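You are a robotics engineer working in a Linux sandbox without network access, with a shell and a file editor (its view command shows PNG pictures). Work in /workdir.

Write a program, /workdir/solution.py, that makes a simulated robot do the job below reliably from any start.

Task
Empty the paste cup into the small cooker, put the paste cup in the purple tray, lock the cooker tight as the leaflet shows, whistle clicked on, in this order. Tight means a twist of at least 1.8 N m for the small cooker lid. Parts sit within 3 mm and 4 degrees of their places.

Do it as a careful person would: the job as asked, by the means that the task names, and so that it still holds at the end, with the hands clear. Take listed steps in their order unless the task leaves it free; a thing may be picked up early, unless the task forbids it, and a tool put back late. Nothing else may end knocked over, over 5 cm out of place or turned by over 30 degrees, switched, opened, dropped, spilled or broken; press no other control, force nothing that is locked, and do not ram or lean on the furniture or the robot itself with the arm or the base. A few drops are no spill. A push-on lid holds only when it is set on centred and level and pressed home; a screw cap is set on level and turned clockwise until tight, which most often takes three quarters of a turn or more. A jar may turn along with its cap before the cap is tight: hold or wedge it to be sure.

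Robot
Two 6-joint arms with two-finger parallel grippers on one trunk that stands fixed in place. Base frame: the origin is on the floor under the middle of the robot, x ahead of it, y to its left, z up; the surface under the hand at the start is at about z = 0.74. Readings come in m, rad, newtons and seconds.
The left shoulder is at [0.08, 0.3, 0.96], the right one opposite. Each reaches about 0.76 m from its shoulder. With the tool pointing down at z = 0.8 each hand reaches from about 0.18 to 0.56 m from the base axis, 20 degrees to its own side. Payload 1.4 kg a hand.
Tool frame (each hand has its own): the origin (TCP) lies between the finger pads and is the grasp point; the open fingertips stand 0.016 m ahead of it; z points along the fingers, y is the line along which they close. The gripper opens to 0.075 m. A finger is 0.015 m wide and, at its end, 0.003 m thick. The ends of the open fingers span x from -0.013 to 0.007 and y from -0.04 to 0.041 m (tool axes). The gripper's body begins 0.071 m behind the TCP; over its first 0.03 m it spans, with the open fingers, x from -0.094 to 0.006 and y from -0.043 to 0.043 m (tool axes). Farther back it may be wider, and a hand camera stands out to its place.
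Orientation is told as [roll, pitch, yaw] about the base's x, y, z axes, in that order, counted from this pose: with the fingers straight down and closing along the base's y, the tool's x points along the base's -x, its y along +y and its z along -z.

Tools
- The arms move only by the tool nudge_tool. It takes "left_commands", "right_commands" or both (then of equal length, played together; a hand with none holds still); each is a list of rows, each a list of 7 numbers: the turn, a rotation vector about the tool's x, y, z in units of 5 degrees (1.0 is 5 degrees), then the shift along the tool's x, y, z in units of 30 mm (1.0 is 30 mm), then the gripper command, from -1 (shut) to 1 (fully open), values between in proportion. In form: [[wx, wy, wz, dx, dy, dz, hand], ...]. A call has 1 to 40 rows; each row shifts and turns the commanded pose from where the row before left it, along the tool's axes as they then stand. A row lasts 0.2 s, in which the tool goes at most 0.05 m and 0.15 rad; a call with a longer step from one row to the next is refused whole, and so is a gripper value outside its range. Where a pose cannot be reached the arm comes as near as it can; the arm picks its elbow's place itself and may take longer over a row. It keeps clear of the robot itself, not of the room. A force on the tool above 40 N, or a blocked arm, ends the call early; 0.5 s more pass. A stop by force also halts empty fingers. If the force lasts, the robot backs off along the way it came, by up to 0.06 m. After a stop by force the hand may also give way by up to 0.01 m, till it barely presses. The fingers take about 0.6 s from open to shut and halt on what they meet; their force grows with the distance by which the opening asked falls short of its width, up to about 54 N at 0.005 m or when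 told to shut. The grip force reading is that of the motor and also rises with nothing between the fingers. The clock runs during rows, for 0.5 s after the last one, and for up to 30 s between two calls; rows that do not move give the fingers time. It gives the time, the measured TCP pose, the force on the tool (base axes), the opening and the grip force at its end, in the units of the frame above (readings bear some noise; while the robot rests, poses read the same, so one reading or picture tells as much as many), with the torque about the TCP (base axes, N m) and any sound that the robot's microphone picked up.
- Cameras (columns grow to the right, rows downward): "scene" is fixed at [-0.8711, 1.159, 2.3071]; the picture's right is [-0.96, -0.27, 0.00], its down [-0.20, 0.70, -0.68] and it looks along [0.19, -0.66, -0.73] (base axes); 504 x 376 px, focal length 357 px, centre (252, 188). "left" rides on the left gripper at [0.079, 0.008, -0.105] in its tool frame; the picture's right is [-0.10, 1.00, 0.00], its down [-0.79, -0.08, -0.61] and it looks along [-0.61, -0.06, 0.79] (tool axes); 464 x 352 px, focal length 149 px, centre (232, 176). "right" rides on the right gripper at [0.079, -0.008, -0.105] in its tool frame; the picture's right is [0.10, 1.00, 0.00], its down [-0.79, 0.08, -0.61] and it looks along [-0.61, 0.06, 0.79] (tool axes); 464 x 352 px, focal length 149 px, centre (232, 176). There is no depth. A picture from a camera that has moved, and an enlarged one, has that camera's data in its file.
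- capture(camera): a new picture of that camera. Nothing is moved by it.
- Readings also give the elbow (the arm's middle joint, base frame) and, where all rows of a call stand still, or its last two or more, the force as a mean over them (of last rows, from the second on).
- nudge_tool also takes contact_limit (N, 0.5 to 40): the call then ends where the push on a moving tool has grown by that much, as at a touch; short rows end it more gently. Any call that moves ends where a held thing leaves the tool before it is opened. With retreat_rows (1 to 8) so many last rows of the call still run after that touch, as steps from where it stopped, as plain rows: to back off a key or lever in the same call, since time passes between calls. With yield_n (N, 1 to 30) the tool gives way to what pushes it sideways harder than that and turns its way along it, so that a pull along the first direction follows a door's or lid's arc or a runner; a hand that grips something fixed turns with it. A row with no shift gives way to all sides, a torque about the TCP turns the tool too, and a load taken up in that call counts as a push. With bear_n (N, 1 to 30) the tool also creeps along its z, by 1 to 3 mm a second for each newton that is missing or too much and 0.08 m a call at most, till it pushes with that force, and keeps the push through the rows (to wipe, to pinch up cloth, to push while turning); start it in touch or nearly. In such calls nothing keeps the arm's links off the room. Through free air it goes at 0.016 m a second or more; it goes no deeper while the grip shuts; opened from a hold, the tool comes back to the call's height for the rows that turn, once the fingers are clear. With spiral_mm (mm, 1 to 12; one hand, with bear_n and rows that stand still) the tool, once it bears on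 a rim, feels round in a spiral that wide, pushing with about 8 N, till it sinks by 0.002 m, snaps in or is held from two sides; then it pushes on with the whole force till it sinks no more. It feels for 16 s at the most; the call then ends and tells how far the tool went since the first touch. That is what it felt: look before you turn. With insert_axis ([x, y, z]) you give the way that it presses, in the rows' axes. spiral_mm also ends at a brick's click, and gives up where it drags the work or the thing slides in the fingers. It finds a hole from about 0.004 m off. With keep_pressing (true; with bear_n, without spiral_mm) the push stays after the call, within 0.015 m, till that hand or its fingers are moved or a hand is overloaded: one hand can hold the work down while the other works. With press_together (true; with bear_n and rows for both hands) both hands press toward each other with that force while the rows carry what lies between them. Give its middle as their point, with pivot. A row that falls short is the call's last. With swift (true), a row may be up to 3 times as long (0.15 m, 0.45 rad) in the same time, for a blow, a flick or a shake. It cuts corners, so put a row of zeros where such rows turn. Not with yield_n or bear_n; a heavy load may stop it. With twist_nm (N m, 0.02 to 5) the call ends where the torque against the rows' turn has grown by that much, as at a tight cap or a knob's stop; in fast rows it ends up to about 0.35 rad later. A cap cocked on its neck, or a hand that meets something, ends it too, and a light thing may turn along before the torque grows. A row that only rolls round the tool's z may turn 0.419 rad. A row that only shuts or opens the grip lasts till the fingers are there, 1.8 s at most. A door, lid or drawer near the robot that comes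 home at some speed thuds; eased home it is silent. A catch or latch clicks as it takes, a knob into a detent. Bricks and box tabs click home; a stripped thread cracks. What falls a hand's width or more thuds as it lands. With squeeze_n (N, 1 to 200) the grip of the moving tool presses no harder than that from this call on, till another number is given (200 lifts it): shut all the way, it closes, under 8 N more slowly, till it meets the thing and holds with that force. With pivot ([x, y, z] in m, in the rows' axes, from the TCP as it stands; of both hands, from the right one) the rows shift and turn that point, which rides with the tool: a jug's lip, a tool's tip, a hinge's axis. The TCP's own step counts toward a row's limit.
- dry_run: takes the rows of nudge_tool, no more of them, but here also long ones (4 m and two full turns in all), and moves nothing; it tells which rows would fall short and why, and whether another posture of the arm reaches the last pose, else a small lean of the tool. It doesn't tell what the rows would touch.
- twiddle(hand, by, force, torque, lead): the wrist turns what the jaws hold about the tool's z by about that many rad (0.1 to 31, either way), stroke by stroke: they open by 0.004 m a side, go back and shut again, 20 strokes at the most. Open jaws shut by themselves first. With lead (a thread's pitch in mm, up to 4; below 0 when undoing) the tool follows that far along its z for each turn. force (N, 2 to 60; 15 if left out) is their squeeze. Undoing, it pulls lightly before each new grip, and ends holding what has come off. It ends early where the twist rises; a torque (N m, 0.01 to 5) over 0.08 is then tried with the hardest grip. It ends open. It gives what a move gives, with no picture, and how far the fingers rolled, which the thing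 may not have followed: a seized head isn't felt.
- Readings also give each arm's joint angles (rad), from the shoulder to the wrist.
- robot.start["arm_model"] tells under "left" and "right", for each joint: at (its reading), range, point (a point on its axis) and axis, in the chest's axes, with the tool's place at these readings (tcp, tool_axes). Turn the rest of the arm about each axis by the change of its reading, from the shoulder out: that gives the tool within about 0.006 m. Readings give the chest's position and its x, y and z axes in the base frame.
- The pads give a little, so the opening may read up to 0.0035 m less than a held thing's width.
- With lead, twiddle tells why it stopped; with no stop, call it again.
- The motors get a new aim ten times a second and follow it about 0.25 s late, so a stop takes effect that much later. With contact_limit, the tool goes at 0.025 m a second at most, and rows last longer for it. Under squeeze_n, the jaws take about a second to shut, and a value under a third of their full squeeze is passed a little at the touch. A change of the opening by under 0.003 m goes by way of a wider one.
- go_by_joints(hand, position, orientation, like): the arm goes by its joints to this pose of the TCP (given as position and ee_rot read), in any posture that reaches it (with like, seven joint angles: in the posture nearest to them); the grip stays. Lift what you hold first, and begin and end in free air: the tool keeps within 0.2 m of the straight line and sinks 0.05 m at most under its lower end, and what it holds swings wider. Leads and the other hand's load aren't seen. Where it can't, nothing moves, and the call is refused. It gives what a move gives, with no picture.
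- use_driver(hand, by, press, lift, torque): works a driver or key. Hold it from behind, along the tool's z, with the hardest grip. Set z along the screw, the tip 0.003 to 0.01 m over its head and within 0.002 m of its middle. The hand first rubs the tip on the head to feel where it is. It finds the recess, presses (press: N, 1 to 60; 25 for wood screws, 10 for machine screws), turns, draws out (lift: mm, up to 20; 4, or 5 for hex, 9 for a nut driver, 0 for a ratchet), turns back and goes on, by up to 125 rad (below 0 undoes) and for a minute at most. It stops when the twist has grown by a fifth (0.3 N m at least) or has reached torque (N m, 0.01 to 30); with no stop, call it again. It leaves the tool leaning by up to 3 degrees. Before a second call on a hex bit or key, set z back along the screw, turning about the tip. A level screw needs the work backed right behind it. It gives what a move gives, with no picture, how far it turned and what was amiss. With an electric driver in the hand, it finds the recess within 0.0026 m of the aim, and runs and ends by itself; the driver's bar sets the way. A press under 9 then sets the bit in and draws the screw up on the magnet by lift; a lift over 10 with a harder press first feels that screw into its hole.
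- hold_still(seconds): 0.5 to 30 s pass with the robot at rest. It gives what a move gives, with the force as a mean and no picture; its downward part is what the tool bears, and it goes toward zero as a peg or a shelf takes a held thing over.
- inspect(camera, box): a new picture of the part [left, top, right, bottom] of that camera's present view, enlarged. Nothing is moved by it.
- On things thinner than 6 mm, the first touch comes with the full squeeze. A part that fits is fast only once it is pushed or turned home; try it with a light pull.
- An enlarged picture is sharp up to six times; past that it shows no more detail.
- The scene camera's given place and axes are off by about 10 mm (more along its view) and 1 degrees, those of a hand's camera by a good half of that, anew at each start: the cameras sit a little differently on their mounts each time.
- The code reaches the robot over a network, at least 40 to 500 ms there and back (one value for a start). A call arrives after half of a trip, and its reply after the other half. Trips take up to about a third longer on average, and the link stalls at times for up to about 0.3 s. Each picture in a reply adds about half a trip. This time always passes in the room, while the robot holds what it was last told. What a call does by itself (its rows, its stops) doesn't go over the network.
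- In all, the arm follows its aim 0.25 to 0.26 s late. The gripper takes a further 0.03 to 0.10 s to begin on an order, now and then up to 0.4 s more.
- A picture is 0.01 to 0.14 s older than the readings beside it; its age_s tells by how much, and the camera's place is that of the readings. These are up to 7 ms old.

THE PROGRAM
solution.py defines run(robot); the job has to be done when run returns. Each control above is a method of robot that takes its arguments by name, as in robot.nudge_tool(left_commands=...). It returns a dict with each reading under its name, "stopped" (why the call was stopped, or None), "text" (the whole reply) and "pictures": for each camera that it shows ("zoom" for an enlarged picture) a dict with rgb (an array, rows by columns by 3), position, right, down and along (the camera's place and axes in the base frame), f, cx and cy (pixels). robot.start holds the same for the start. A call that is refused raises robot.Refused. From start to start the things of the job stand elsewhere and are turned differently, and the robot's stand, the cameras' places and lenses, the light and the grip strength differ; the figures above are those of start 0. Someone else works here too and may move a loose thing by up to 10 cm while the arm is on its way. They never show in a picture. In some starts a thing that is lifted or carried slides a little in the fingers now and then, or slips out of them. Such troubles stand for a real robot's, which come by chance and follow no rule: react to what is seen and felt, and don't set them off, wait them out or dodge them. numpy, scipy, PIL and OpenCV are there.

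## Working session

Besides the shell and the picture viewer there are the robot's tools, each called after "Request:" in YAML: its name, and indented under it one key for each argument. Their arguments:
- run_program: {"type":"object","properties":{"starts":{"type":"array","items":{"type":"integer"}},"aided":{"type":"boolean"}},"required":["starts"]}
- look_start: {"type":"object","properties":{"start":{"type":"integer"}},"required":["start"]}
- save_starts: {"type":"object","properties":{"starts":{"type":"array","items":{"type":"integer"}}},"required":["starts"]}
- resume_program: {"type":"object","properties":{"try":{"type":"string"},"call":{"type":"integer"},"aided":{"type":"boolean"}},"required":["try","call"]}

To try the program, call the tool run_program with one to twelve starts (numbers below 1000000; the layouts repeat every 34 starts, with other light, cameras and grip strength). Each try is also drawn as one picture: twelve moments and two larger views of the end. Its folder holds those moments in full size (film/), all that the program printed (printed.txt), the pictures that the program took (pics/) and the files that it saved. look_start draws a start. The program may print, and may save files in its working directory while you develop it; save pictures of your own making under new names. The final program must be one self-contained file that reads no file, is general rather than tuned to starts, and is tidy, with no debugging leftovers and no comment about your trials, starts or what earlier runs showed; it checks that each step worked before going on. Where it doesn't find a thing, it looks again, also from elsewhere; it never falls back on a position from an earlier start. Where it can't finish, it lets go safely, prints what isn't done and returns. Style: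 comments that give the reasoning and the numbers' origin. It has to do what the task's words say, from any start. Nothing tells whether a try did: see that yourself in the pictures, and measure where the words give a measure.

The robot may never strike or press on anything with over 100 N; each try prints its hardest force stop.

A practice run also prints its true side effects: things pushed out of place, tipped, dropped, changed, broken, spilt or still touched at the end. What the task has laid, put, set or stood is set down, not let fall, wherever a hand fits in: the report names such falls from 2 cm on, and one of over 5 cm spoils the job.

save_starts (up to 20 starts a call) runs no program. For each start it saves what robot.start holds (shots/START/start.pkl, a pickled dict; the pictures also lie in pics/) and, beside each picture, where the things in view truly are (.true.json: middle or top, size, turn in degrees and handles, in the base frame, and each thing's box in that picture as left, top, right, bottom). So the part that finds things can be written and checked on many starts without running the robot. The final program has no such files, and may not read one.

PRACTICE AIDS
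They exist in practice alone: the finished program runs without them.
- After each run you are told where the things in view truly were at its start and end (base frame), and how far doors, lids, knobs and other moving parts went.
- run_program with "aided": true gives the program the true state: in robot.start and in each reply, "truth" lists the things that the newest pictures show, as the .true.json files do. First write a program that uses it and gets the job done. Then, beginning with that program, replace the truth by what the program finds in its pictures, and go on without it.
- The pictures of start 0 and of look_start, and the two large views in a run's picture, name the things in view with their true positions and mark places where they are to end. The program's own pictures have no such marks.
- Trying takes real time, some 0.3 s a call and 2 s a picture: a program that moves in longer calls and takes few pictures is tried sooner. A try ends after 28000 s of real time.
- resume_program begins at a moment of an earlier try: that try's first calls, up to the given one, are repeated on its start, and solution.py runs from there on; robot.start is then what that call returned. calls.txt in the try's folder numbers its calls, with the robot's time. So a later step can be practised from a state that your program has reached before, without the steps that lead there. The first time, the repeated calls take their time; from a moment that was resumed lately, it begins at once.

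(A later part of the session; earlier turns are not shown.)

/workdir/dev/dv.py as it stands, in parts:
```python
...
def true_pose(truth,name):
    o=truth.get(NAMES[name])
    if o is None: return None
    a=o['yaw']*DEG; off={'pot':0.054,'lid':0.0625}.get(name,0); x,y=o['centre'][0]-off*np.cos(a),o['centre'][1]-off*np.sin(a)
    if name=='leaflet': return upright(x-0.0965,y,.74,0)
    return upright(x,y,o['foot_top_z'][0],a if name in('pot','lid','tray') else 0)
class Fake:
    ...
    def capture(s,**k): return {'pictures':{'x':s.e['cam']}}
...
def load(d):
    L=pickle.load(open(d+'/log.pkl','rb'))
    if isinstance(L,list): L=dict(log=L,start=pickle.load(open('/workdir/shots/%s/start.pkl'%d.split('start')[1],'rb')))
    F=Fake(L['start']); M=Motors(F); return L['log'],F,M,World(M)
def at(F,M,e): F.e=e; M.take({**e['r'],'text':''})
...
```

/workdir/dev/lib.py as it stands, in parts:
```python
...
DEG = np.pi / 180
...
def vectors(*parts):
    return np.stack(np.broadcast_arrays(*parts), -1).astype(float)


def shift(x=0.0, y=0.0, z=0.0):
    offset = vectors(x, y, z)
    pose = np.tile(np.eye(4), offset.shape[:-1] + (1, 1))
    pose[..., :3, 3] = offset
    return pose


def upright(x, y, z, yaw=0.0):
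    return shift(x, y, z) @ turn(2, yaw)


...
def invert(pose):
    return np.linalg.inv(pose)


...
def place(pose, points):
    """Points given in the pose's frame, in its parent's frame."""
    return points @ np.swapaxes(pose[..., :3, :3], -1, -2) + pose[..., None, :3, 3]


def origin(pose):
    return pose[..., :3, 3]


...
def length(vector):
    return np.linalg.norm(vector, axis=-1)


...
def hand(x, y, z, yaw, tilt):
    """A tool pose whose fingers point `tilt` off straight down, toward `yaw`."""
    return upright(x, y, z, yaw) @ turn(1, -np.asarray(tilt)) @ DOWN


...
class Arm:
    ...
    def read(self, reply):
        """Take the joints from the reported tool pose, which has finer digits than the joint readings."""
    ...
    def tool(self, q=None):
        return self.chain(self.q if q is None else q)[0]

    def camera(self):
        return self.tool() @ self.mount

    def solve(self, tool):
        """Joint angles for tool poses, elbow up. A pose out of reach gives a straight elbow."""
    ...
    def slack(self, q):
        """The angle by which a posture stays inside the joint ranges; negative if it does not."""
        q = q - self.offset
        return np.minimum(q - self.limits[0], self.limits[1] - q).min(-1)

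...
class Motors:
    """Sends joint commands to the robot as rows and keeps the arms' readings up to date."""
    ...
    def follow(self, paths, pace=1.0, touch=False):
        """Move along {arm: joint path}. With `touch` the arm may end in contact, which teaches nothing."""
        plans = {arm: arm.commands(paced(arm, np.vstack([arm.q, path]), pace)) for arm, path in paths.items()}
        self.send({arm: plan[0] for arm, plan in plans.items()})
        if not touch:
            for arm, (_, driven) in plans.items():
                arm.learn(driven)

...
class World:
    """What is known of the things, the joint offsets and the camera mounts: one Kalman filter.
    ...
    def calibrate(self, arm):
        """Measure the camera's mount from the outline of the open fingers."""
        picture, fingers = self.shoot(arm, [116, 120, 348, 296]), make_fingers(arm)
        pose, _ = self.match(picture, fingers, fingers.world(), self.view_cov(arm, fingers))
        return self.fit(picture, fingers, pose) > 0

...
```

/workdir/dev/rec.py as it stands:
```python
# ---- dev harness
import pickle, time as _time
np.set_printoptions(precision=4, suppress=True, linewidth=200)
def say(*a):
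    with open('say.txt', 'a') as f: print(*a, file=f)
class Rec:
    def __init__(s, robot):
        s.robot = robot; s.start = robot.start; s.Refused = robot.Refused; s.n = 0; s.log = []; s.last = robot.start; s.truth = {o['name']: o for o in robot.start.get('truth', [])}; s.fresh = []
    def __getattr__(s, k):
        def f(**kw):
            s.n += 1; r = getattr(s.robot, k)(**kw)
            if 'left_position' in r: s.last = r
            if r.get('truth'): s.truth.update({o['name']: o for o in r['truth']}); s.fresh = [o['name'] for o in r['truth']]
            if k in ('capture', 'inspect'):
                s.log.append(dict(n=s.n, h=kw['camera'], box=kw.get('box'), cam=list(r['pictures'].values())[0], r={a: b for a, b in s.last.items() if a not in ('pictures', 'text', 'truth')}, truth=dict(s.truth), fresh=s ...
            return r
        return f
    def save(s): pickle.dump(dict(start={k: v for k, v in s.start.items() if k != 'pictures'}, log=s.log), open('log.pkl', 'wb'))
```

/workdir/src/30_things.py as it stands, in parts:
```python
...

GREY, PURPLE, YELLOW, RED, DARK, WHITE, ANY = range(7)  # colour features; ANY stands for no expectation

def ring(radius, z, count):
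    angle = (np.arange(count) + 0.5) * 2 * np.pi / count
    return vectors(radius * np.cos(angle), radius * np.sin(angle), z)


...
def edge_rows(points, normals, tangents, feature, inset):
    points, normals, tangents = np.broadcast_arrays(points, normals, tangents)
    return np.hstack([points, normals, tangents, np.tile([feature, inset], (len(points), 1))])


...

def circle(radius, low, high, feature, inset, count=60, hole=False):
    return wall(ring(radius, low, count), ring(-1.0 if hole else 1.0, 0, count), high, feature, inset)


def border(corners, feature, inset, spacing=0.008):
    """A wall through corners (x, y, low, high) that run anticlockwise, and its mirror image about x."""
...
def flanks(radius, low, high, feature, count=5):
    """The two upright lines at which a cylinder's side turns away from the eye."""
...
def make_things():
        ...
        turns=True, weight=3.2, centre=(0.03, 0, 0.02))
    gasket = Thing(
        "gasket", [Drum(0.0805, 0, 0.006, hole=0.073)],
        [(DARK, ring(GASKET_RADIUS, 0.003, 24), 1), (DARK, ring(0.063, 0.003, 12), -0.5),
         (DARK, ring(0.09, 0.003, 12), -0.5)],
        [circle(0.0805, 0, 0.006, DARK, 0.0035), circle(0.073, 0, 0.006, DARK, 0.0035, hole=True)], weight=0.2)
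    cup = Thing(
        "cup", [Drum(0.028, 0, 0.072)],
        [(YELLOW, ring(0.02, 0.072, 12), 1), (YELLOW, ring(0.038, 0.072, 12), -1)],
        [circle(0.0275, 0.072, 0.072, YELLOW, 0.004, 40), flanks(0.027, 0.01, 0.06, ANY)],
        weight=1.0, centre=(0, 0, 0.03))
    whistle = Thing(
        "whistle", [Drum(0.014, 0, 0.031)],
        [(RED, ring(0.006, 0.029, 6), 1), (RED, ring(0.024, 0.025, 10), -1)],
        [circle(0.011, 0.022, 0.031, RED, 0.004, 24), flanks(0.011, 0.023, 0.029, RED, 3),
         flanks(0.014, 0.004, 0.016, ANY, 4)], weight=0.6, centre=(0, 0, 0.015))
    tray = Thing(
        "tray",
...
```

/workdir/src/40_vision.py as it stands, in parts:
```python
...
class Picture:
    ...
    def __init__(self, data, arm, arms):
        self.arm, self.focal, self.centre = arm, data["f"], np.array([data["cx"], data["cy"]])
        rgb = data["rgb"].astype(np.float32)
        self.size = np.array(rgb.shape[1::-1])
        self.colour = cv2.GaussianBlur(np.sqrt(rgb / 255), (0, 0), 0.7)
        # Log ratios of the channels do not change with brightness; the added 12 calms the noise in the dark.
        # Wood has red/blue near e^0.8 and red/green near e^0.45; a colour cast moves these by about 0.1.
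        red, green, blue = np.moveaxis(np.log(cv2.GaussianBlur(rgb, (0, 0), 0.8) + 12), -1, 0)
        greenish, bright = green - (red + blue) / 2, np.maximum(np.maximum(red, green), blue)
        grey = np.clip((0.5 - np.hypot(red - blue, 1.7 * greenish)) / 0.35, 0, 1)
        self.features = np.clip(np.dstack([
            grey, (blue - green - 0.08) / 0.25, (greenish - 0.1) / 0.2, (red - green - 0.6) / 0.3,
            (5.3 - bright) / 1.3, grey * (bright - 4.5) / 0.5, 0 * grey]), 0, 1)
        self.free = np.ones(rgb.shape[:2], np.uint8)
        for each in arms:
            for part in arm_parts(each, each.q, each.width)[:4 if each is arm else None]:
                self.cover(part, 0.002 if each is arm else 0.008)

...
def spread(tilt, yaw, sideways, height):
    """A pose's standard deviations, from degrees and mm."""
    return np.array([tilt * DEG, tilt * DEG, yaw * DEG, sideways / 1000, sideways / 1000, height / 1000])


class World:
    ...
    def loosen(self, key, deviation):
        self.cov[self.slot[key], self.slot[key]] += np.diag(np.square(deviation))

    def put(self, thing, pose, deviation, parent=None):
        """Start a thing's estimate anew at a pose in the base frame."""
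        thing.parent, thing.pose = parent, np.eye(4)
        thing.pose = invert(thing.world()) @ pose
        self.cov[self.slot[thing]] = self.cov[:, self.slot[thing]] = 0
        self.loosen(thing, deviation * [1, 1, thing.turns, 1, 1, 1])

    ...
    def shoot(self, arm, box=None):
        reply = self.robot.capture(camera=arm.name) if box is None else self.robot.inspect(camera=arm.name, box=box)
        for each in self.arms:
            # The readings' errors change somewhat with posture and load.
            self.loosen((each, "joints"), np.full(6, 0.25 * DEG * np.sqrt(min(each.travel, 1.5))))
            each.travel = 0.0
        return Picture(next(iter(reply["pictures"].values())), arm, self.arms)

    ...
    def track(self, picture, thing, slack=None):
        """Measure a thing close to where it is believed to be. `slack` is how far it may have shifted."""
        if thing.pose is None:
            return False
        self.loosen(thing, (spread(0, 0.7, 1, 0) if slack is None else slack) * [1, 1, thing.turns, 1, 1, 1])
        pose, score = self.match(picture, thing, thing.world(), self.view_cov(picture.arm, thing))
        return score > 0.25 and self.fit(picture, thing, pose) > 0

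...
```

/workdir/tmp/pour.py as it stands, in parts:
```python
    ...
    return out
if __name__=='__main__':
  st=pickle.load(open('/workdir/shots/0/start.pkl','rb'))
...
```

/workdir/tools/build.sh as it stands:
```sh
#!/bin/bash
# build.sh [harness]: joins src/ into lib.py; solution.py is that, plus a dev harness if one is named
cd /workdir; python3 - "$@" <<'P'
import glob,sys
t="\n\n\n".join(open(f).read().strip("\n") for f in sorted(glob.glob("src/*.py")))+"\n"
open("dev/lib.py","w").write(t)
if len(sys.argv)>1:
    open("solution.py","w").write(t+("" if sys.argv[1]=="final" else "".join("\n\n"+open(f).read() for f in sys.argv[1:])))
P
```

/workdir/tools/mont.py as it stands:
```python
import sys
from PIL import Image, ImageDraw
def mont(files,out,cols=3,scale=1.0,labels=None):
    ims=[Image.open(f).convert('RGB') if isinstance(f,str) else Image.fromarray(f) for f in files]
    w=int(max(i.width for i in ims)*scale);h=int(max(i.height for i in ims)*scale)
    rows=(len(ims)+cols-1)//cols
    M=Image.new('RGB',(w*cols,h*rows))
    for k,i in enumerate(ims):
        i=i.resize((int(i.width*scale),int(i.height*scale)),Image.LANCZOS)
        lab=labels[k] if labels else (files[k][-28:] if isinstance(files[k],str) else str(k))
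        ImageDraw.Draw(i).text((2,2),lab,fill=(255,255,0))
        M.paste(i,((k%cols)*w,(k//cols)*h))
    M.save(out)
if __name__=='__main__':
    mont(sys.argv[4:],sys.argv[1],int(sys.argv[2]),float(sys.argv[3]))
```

View /workdir/tmp/m.png

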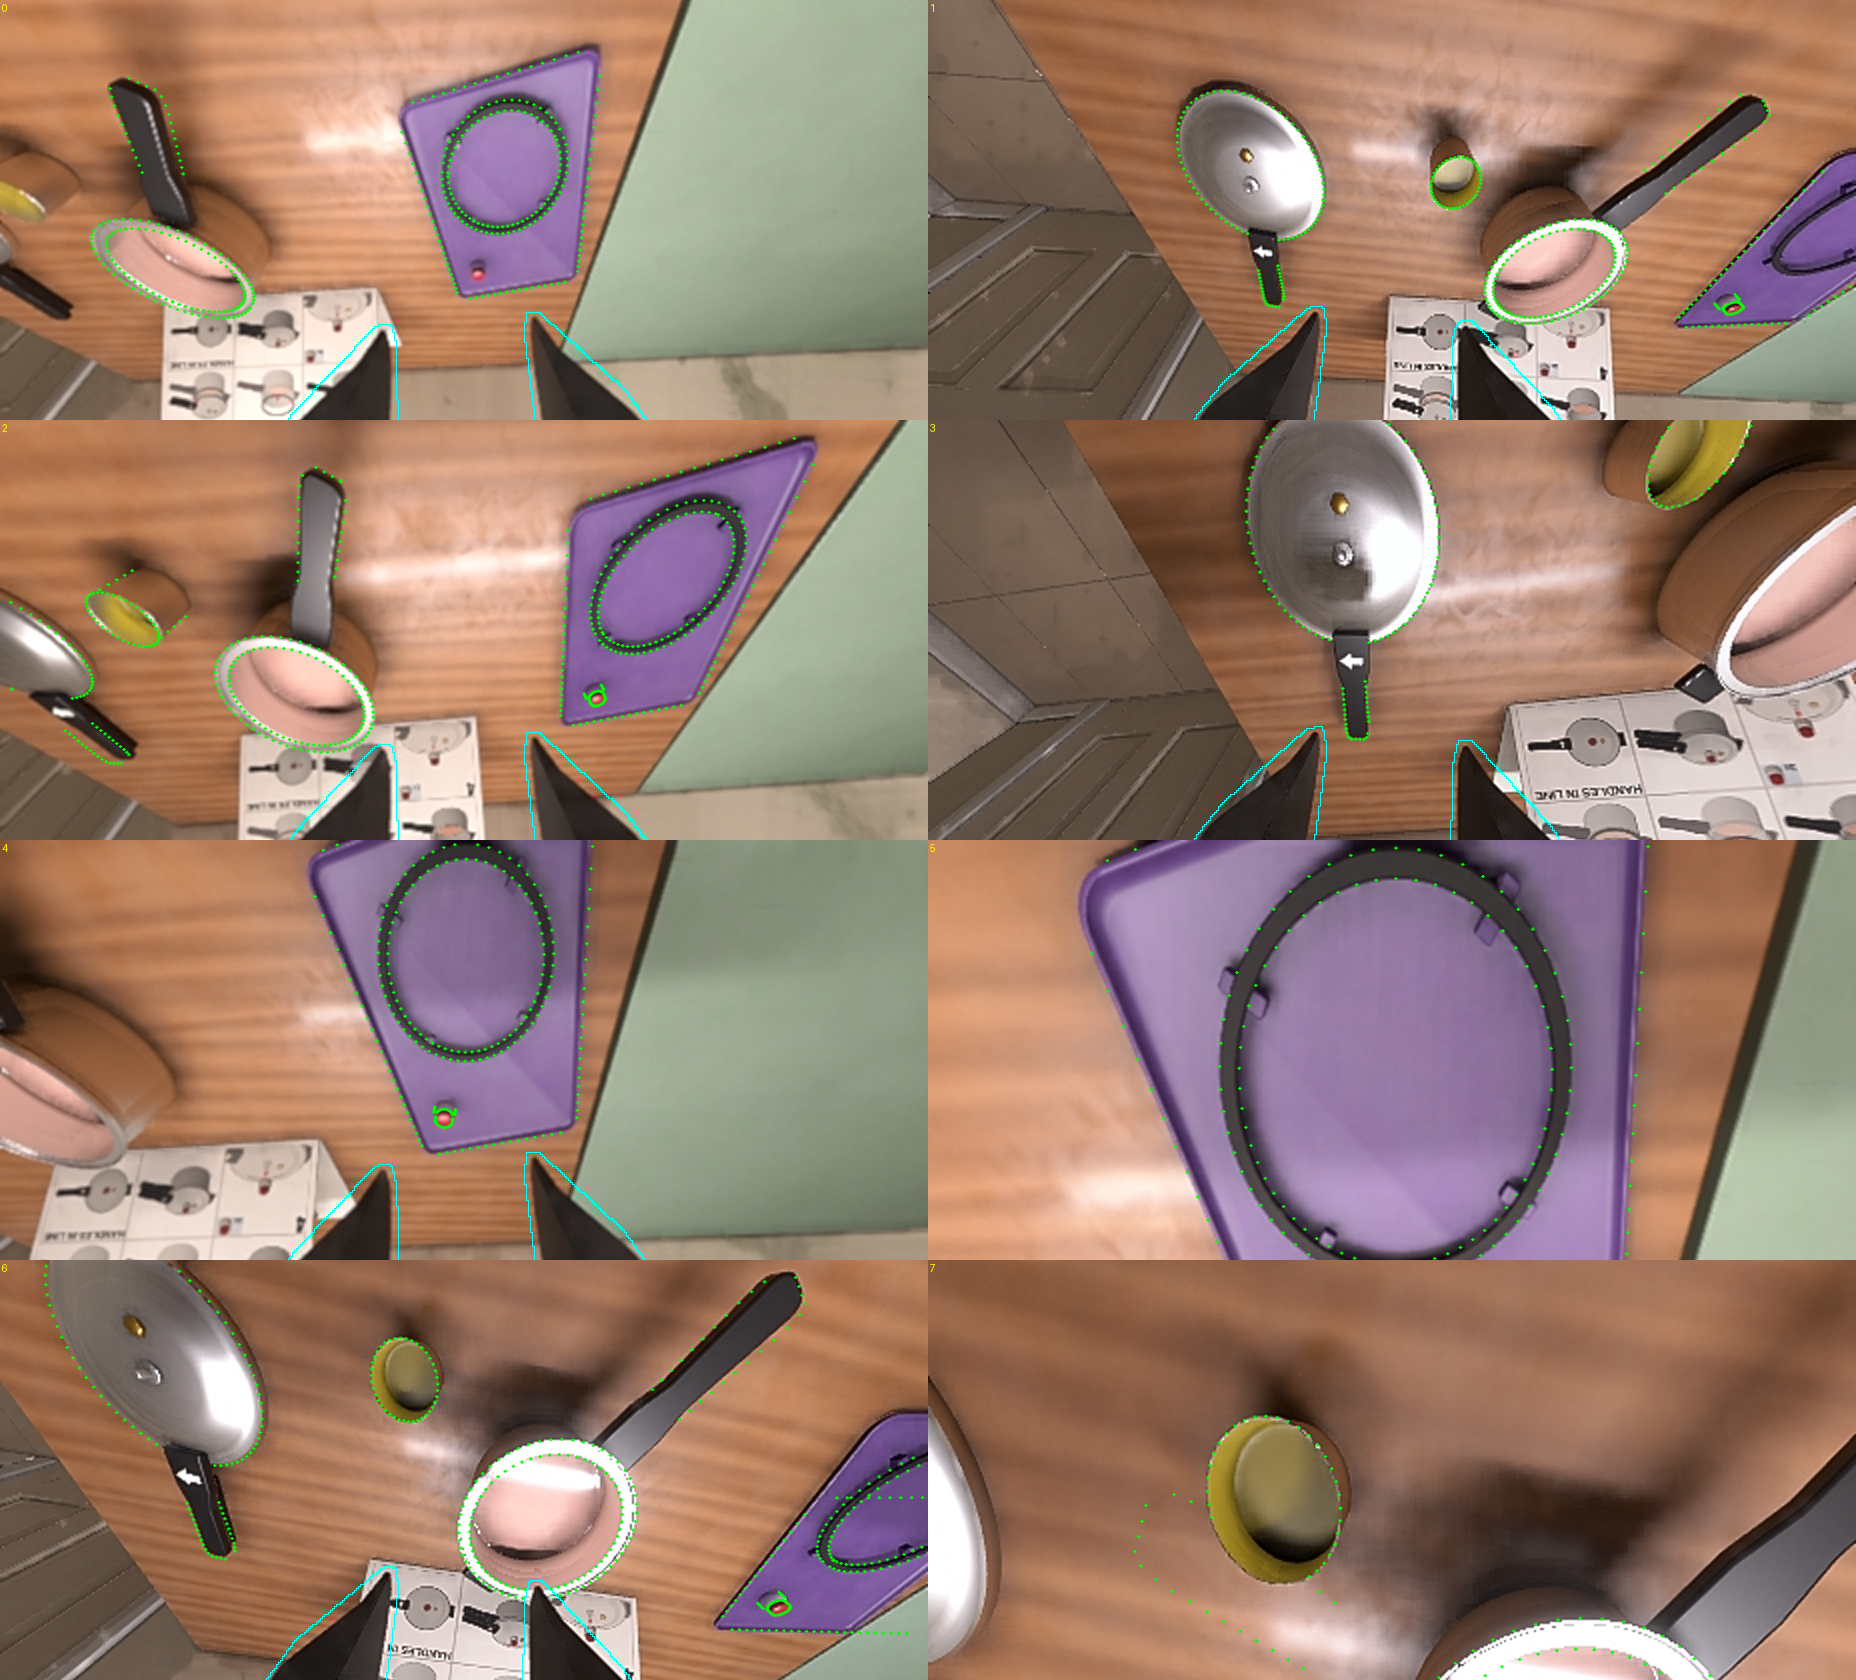

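```bash
cd /workdir; cat > dev/h_shape.py <<'EOF'
def run(robot):
    robot = Rec(robot); M = Motors(robot); L, R = M.arms; W = World(M)
    for a in M.arms: W.calibrate(a)
    T = robot.truth
    def tp(n, off): o = T[n]; a = o['yaw'] * DEG; return upright(o['centre'][0] - off * np.cos(a), o['centre'][1] - off * np.sin(a), o['foot_top_z'][0], a)
    pot, lid = tp('small cooker', .054), tp('small cooker lid', .0625); cup = tp('paste cup', 0); wh = tp('red-topped whistle', 0); tray = tp('purple tray', 0)
    def go(a, t):
        q = a.solve(t)
        if a.slack(q) < 0: say('no', a.name, origin(t), q / DEG); return False
        hi = lambda t: a.solve(shift(0, 0, max(0, .97 - t[2, 3])) @ t)
        for qq in (hi(a.tool()), hi(t), q): M.follow({a: np.linspace(a.q, qq, 20)})
        return True
    def zoom(a, p, half):
        d = place(invert(a.camera()), np.array([p]))[0]; u, v = 232 + 149 * d[0] / d[2], 176 + 149 * d[1] / d[2]; k = min(230, half * 149 / d[2]); kv = k * 352 / 464
        u, v = np.clip(u, k, 464 - k), np.clip(v, kv, 352 - kv)
        robot.inspect(camera=a.name, box=[int(u - k), int(v - kv), int(u + k), int(v + kv)])
    def view(a, p, dist, yaw, tilt, half):
        p = np.array(p); t = hand(0, 0, 0, yaw * DEG, tilt * DEG); ray = t[:3, :3] @ [-np.sin(12 * DEG), 0, np.cos(12 * DEG)]
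        t[:3, 3] = p - dist * ray - origin(t @ a.mount)
        if go(a, t): robot.capture(camera=a.name); zoom(a, p, half); return True
    P = lambda t, *p: place(t, np.array([p], float))[0]
    view(R, P(lid, .06, 0, .02), .3, 0, 0, .2)
    view(R, P(lid, .06, 0, .02), .28, -70, 35, .18)
    view(R, P(lid, .06, 0, .02), .33, -60, 50, .18)
    view(R, P(pot, .06, 0, .09), .28, 30, 5, .2)
    view(R, P(pot, .06, 0, .09), .28, 75, 35, .18)
    view(R, P(cup, 0, 0, .04), .25, 0, 40, .07)
    go(R, hand(.3, -.4, 1.0, 0, 20 * DEG))
    view(L, P(pot, .06, 0, .09), .3, -80, 55, .18)
    view(L, P(pot, .06, 0, .09), .28, -20, 20, .2)
    view(L, P(tray, 0, 0, 0), .33, 0, 0, .22)
    view(L, P(tray, 0, 0, 0), .33, 0, 35, .22)
    view(L, P(wh, 0, 0, .015), .22, 0, 45, .04)
    robot.save()
EOF
tools/build.sh dev/rec.py dev/h_shape.py
```

```text
(no output)
```

Request:
run_program:
  starts: [4,28]
  aided: true

```text
start 4: the program ran to its end; ended at 69 s after 45 calls; force stops 0; side effects: none; picture: runs/022_start4/film.png
truly, at the start (base frame, m): paste cup middle [0.378, -0.295, 0.776], turned -91.0 degrees; small cooker middle [0.459, -0.107, 0.794], turned 150.0 degrees; kanji tray top [0.444, 0.246, 0.744], turned -171.0 degrees; gasket middle [0.453, 0.192, 0.757], turned -171.0 degrees; small cooker lid middle [0.454, -0.471, 0.765], turned 176.0 degrees; red-topped whistle middle [0.49, 0.34, 0.759], turned 9.0 degrees; purple tray middle [0.444, 0.246, 0.747], turned -171.0 degrees; leaflet middle [0.737, -0.135, 0.873], turned -90.0 degrees
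truly, at the end (base frame, m): paste cup middle [0.378, -0.295, 0.776], turned -91.0 degrees; small cooker middle [0.459, -0.107, 0.794], turned 150.0 degrees; kanji tray top [0.444, 0.246, 0.744], turned -171.0 degrees; gasket middle [0.453, 0.192, 0.757], turned -171.0 degrees; small cooker lid middle [0.454, -0.471, 0.765], turned 176.0 degrees; red-topped whistle middle [0.49, 0.34, 0.759], turned 9.0 degrees; purple tray middle [0.444, 0.246, 0.747], turned -171.0 degrees

start 28: the program ran to its end; ended at 61 s after 40 calls; force stops 0; side effects: none; picture: runs/022_start28/film.png
truly, at the start (base frame, m): paste cup middle [0.415, -0.274, 0.776], turned -91.0 degrees; small cooker middle [0.459, -0.107, 0.794], turned 150.0 degrees; kanji tray top [0.447, 0.161, 0.744], turned -91.0 degrees; gasket middle [0.502, 0.16, 0.757], turned -91.0 degrees; small cooker lid middle [0.456, -0.428, 0.765], turned 173.0 degrees; red-topped whistle middle [0.363, 0.222, 0.759], turned 89.0 degrees; purple tray middle [0.447, 0.161, 0.747], turned -91.0 degrees; leaflet middle [0.737, -0.135, 0.873], turned -90.0 degrees
truly, at the end (base frame, m): paste cup middle [0.415, -0.274, 0.776], turned -91.0 degrees; small cooker middle [0.459, -0.107, 0.794], turned 150.0 degrees; kanji tray top [0.447, 0.161, 0.744], turned -91.0 degrees; gasket middle [0.502, 0.16, 0.757], turned -91.0 degrees; small cooker lid middle [0.456, -0.428, 0.765], turned 173.0 degrees; red-topped whistle middle [0.363, 0.222, 0.759], turned 89.0 degrees; purple tray middle [0.447, 0.161, 0.747], turned -91.0 degrees
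```

```bash
cd /workdir; cat runs/022_start4/say.txt | cut -c1-100; python3 -c "
import sys; sys.path[:0]=['dev']
from dv import *
L=pickle.load(open('runs/022_start4/log.pkl','rb'))['log']
ix=[i for i,e in enumerate(L) if e['box'] and i>1]
mont([L[i]['cam']['rgb'] for i in ix],'tmp/m.png',3,1.35,[str(i) for i in ix])
"
```

```text
no right [ 0.4716 -0.4624  0.9521] [-19.5961 -26.6286   0.      26.6286   0.     -19.5961]
no right [ 0.453  -0.0943  1.0036] [ 27.8041 -32.7143   0.      27.718    0.1913  -2.1875]
no left [ 0.4253 -0.0978  0.9946] [-48.2206 -29.7529   0.      11.9716   9.3073 -26.7615]
```

View /workdir/tmp/m.png

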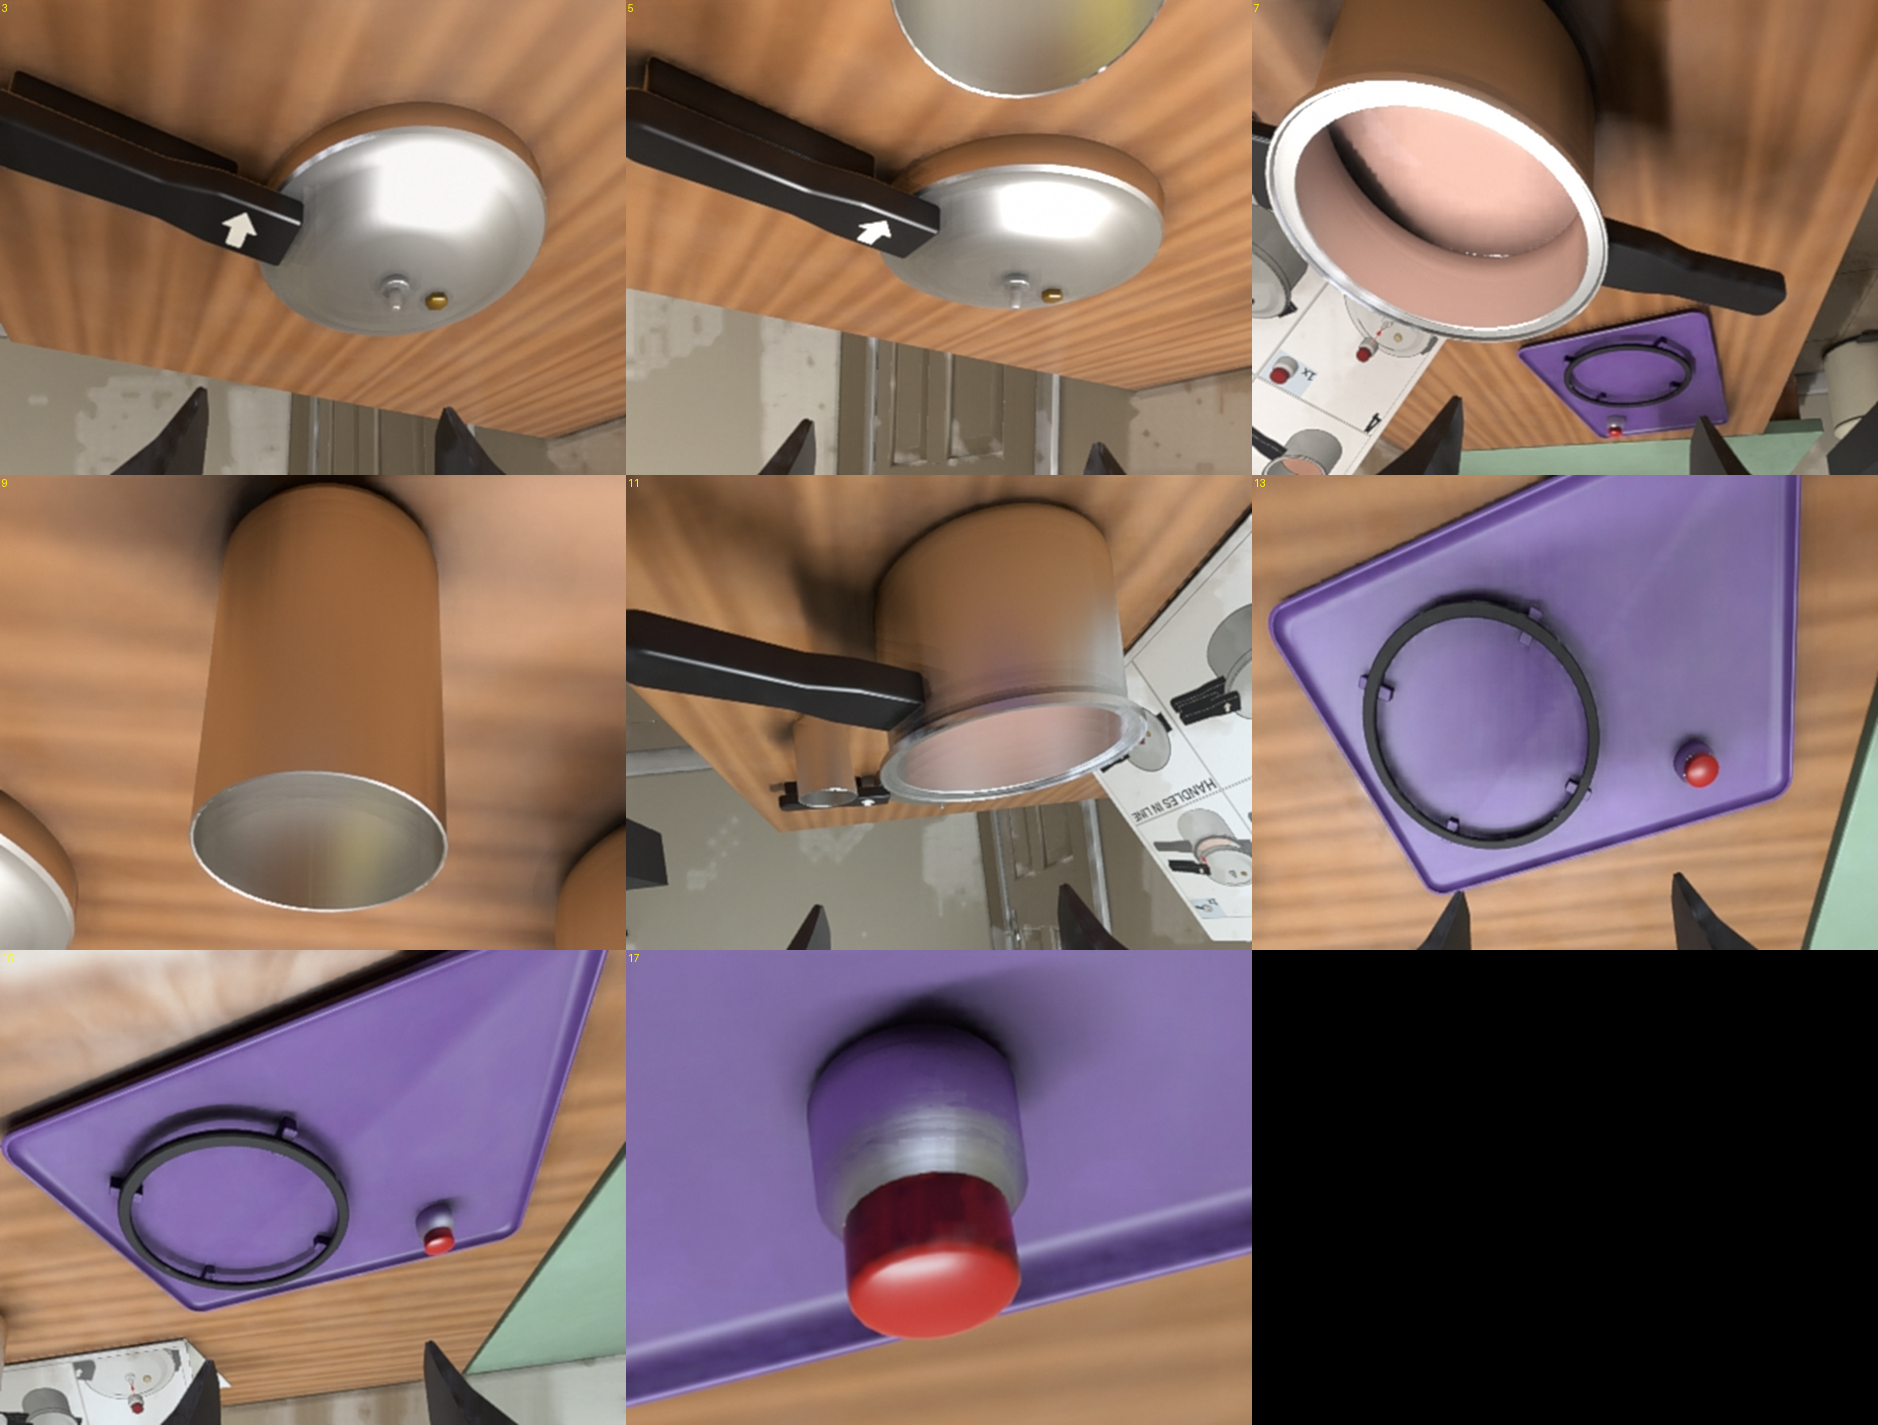

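```bash
cd /workdir; python3 - <<'EOF'
import re
p='src/40_vision.py'; t=open(p).read()
t=t.replace("grey, (blue - green - 0.08) / 0.25, (greenish - 0.1) / 0.2, (red - green - 0.6) / 0.3,\n            (5.3 - bright) / 1.3, grey * (bright - 4.5) / 0.5, 0 * grey]), 0, 1)",
"grey, (blue - green - 0.08) / 0.25, yellow, np.maximum(grey, yellow), (red - green - 0.6) / 0.3,\n            (5.3 - bright) / 1.3, grey * (bright - 4.5) / 0.5, 0 * grey]), 0, 1)")
t=t.replace("        self.features = np.clip(np.dstack([","        yellow = (greenish - 0.1) / 0.2\n        self.features = np.clip(np.dstack([")
open(p,'w').write(t)
p='src/30_things.py'; t=open(p).read()
t=t.replace("GREY, PURPLE, YELLOW, RED, DARK, WHITE, ANY = range(7)","GREY, PURPLE, YELLOW, STEEL, RED, DARK, WHITE, ANY = range(8)")
t=t.replace("0.072, 0.072, YELLOW","0.072, 0.072, STEEL").replace("[(YELLOW, ring(0.02, 0.072, 12), 1), (YELLOW,","[(STEEL, ring(0.02, 0.072, 12), 1), (STEEL,")
t=t.replace('''def circle(radius''','''def arc(radius, z, feature, inset, count=40):
    """The foot of a round wall, on the side that faces the eye."""
    def outline(eye):
        angle = np.arctan2(eye[1], eye[0]) + np.linspace(-0.9, 0.9, count) * np.arccos(min(radius / length(eye[:2]), 1))
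        normals = vectors(np.cos(angle), np.sin(angle), 0)
        rows = edge_rows(radius * normals + [0, 0, z], normals, np.cross([0, 0, 1], normals), feature, inset)
        return rows if length(eye[:2]) > 0.4 * abs(eye[2] - z) + radius else rows[:0]  # hidden from above
    return outline


def circle(radius''')
open(p,'w').write(t)
EOF
tools/build.sh
cat > tmp/shape.py <<'EOF'
import sys,glob,os; sys.path[:0]=['dev']
from dv import *
P0=dict(pr=84.5,plo=104,phi=108,ir=73.3,iz=105,izh=105,br=75.5,bz=2,
 hx0=214,hy1=11,hx2=207,hy2=15,hx3=135,hy3=13,hx4=110,hy4=19.5,hy5=19.5,hlo=65,hhi=86,hlo0=65,hhi0=86,tx=-106,ty=22,tlo=75,thi=85,
 lr=89,lz=14,lzh=15,fr=89.5,fz=0,kx0=214.5,ky1=11,kx2=207,ky2=15,kx3=135,ky3=13,kx4=112,ky4=19.5,ky5=19.5,kx6=60,klo=22,khi=38,klo0=22,khi0=38,bx0=200,bx1=105,by=8,blo=1,
 go=80.5,gi=73,glo=0,ghi=6,cr=27.5,cz=72,cf=27.5,cb=27.5,wr=11,wlo=21,whi=30,wf=14,ta=110,tb=155,tl=6,th=14)
def outlines(P):
    p=type('P',(),{k:v/1000 for k,v in P.items()})
    return dict(
    pot=[circle(p.pr,p.plo,p.phi,GREY,.004),circle(p.ir,p.iz,p.izh,GREY,.004,hole=True),flanks(p.br,.01,.07,ANY),arc(p.br,p.bz,ANY,.004,20),
      border([(p.hx0,0,p.hlo0,p.hhi0),(p.hx0,p.hy1,p.hlo0,p.hhi0),(p.hx2,p.hy2,p.hlo0,p.hhi0),(p.hx3,p.hy3,p.hlo,p.hhi),(p.hx4,p.hy4,p.hlo,p.hhi),(.088,p.hy5,p.hlo,p.hhi)],GREY,.006,.00811),
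      border([(-.088,p.ty,p.tlo,p.thi),(p.tx,p.ty,p.tlo,p.thi),(p.tx,0,p.tlo,p.thi)],GREY,.005,.0101)],
    lid=[circle(p.lr,p.lz,p.lzh,GREY,.005,72),arc(p.fr,p.fz,ANY,.004,24),
      border([(p.kx0,0,p.klo0,p.khi0),(p.kx0,p.ky1,p.klo0,p.khi0),(p.kx2,p.ky2,p.klo0,p.khi0),(p.kx3,p.ky3,p.klo,p.khi),(p.kx4,p.ky4,p.klo,p.khi),(.092,p.ky5,p.klo,p.khi)],GREY,.006,.00811),
      border([(.088,p.ky5,p.klo,p.khi),(p.kx6,p.ky5,.026,p.khi),(p.kx6,0,.026,p.khi)],DARK,.005,.00811),
      border([(p.bx0,p.by,p.blo,.02),(p.bx1,p.by,p.blo,.02)],GREY,.005,.00811)],
    gasket=[circle(p.go,p.glo,p.ghi,DARK,.0035),circle(p.gi,p.glo,p.ghi,DARK,.0035,hole=True)],
    cup=[circle(p.cr,p.cz,p.cz,STEEL,.004,40),flanks(p.cf,.01,.06,ANY),arc(p.cb,0,ANY,.004,10)],
    whistle=[circle(p.wr,p.wlo,p.whi,RED,.004,24),flanks(p.wr,.023,.028,RED,3),flanks(p.wf,.004,.014,ANY,4)],
    tray=[border([(p.ta,0,p.tl,p.th),(p.ta,.14,p.tl,p.th)],PURPLE,.006,.012),border([(.095,p.tb,p.tl,p.th),(-.095,p.tb,p.tl,p.th)],PURPLE,.006,.012),border([(-p.ta,.14,p.tl,p.th),(-p.ta,0,p.tl,p.th)],PURPLE,.006,.012)])
def setedges(W,O):
    for t in W.things:
        if t.name in O: t.edges=O[t.name]
if __name__=='__main__':
  P=pickle.load(open('tmp/shape.pkl','rb')) if os.path.exists('tmp/shape.pkl') else dict(P0); P={**P0,**P}
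  O=outlines(P); data=[]
  for d in sorted(glob.glob('runs/022_*'))+sorted(glob.glob('runs/021_*')):
    log,F,M,W=load(d); setedges(W,O); tr=log[-1]['truth']
    for t in W.things: W.put(t,true_pose(tr,t.name),spread(0,.3,.4,0))
    for i,e in enumerate(log):
        at(F,M,e); arm=M.arms[e['h']=='right']
        if i<2: W.calibrate(arm); continue
        pic=W.shoot(arm); order=W.things[:6] if arm.side>0 else [W.lid,W.pot,W.cup,W.tray,W.gasket,W.whistle]
        W.loosen((arm,'joints'),np.full(6,.2*DEG))
        seen=[t.name for t in order if W.track(pic,t,np.zeros(6))]
        data.append((d,i,arm.camera(),seen))
    print(d,[(a.offset/DEG).round(1) for a in M.arms],[len(x[3]) for x in data if x[0]==d],flush=True)
  pickle.dump(data,open('tmp/cams.pkl','wb'))
EOF
time python3 tmp/shape.py
```

```text
runs/022_start28 [array([-0.9, -3. ,  2.4, -2.9,  1.5, -2.4]), array([-1. ,  0.3,  0. ,  0.8,  1.8,  0.9])] [2, 1, 3, 2, 3, 4, 4, 1, 1, 1, 4, 3, 2, 1]
runs/022_start4 [array([-0.5,  0.9, -1.6,  1.1,  0.2,  3.2]), array([-0.2, -0.1, -0.3,  0.7, -0.6,  2.6])] [1, 1, 2, 2, 3, 4, 3, 1, 1, 2, 4, 3, 4, 2, 3, 1]
runs/021_start0 [array([-0.1,  1.1, -1.1,  2.5, -0.3,  1.5]), array([-0. ,  0.1, -0.5,  0.7, -0.5,  1.1])] [6, 5, 6, 5, 3, 3, 5, 3]
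runs/021_start1 [array([ 0.5, -0.2, -0. ,  1.2, -1.2, -2.6]), array([ 1. , -0.9,  0.5, -0.9, -2.1, -0.2])] [6, 6, 6, 3, 5, 3, 6, 4]
runs/021_start10 [array([-1.4, -1.3,  1.4, -0.3,  2.8, -0.7]), array([ 0.8, -3.1,  4.3, -3.2,  0.1, -0.7])] [6, 6, 5, 3, 4, 3, 6, 3]
runs/021_start11 [array([-1. , -0.5,  0.1,  0.2,  1.6,  1.8]), array([-1.6,  2.9, -2.3,  3.9,  0.1,  3.7])] [6, 3, 6, 0, 3, 2, 3, 1]
runs/021_start13 [array([-0.4,  2.9, -3.1,  4.8,  0.7,  0.4]), array([-0.1, -0.3,  0.7,  0.6, -0.4,  1.6])] [4, 6, 4, 3, 3, 3, 6, 3]
runs/021_start2 [array([-3. , -0.5,  1. ,  0.7,  4. , -2.7]), array([ 0.4,  0.6, -1. ,  1.2, -1.1, -0.4])] [4, 6, 3, 3, 3, 2, 6, 5]
runs/021_start3 [array([ 1.4,  0.9, -0.2,  2. , -2.7, -1.1]), array([-0. , -1.9,  2.2, -2.1,  1. ,  2.1])] [5, 6, 6, 3, 3, 3, 5, 4]
runs/021_start5 [array([ 0.1, -1. ,  1.9, -1.1,  0.2, -3.4]), array([-1.3,  2.4, -2.6,  4.1,  0.4,  3.5])] [4, 6, 6, 2, 4, 3, 6, 4]
runs/021_start6 [array([ 0. ,  1.6, -2.9,  3.4, -0.5, -1.4]), array([-0.3,  1.4, -1.3,  3.6, -1.7,  2. ])] [5, 6, 5, 3, 4, 3, 6, 3]
runs/021_start7 [array([-0. ,  1.1, -1.7,  1.9, -1.1,  3.4]), array([ 0. , -2.6,  3.8, -3.2,  0.4,  1.2])] [6, 6, 6, 2, 6, 3, 6, 3]
runs/021_start8 [array([-0.4,  1.9, -3.2,  4.1, -0.4,  0.7]), array([ 1.1,  0.1,  0. ,  1.2, -2.5, -2. ])] [6, 2, 6, 1, 4, 3, 2, 4]
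runs/021_start9 [array([ 0.3, -0.2,  0.5,  0.2,  0. , -1.2]), array([-0.4,  0.8, -0.9,  1.9, -0.5,  1.9])] [6, 6, 6, 5, 3, 3, 6, 5]
real	1m34.097s
user	2m26.897s
sys	0m0.539s
```

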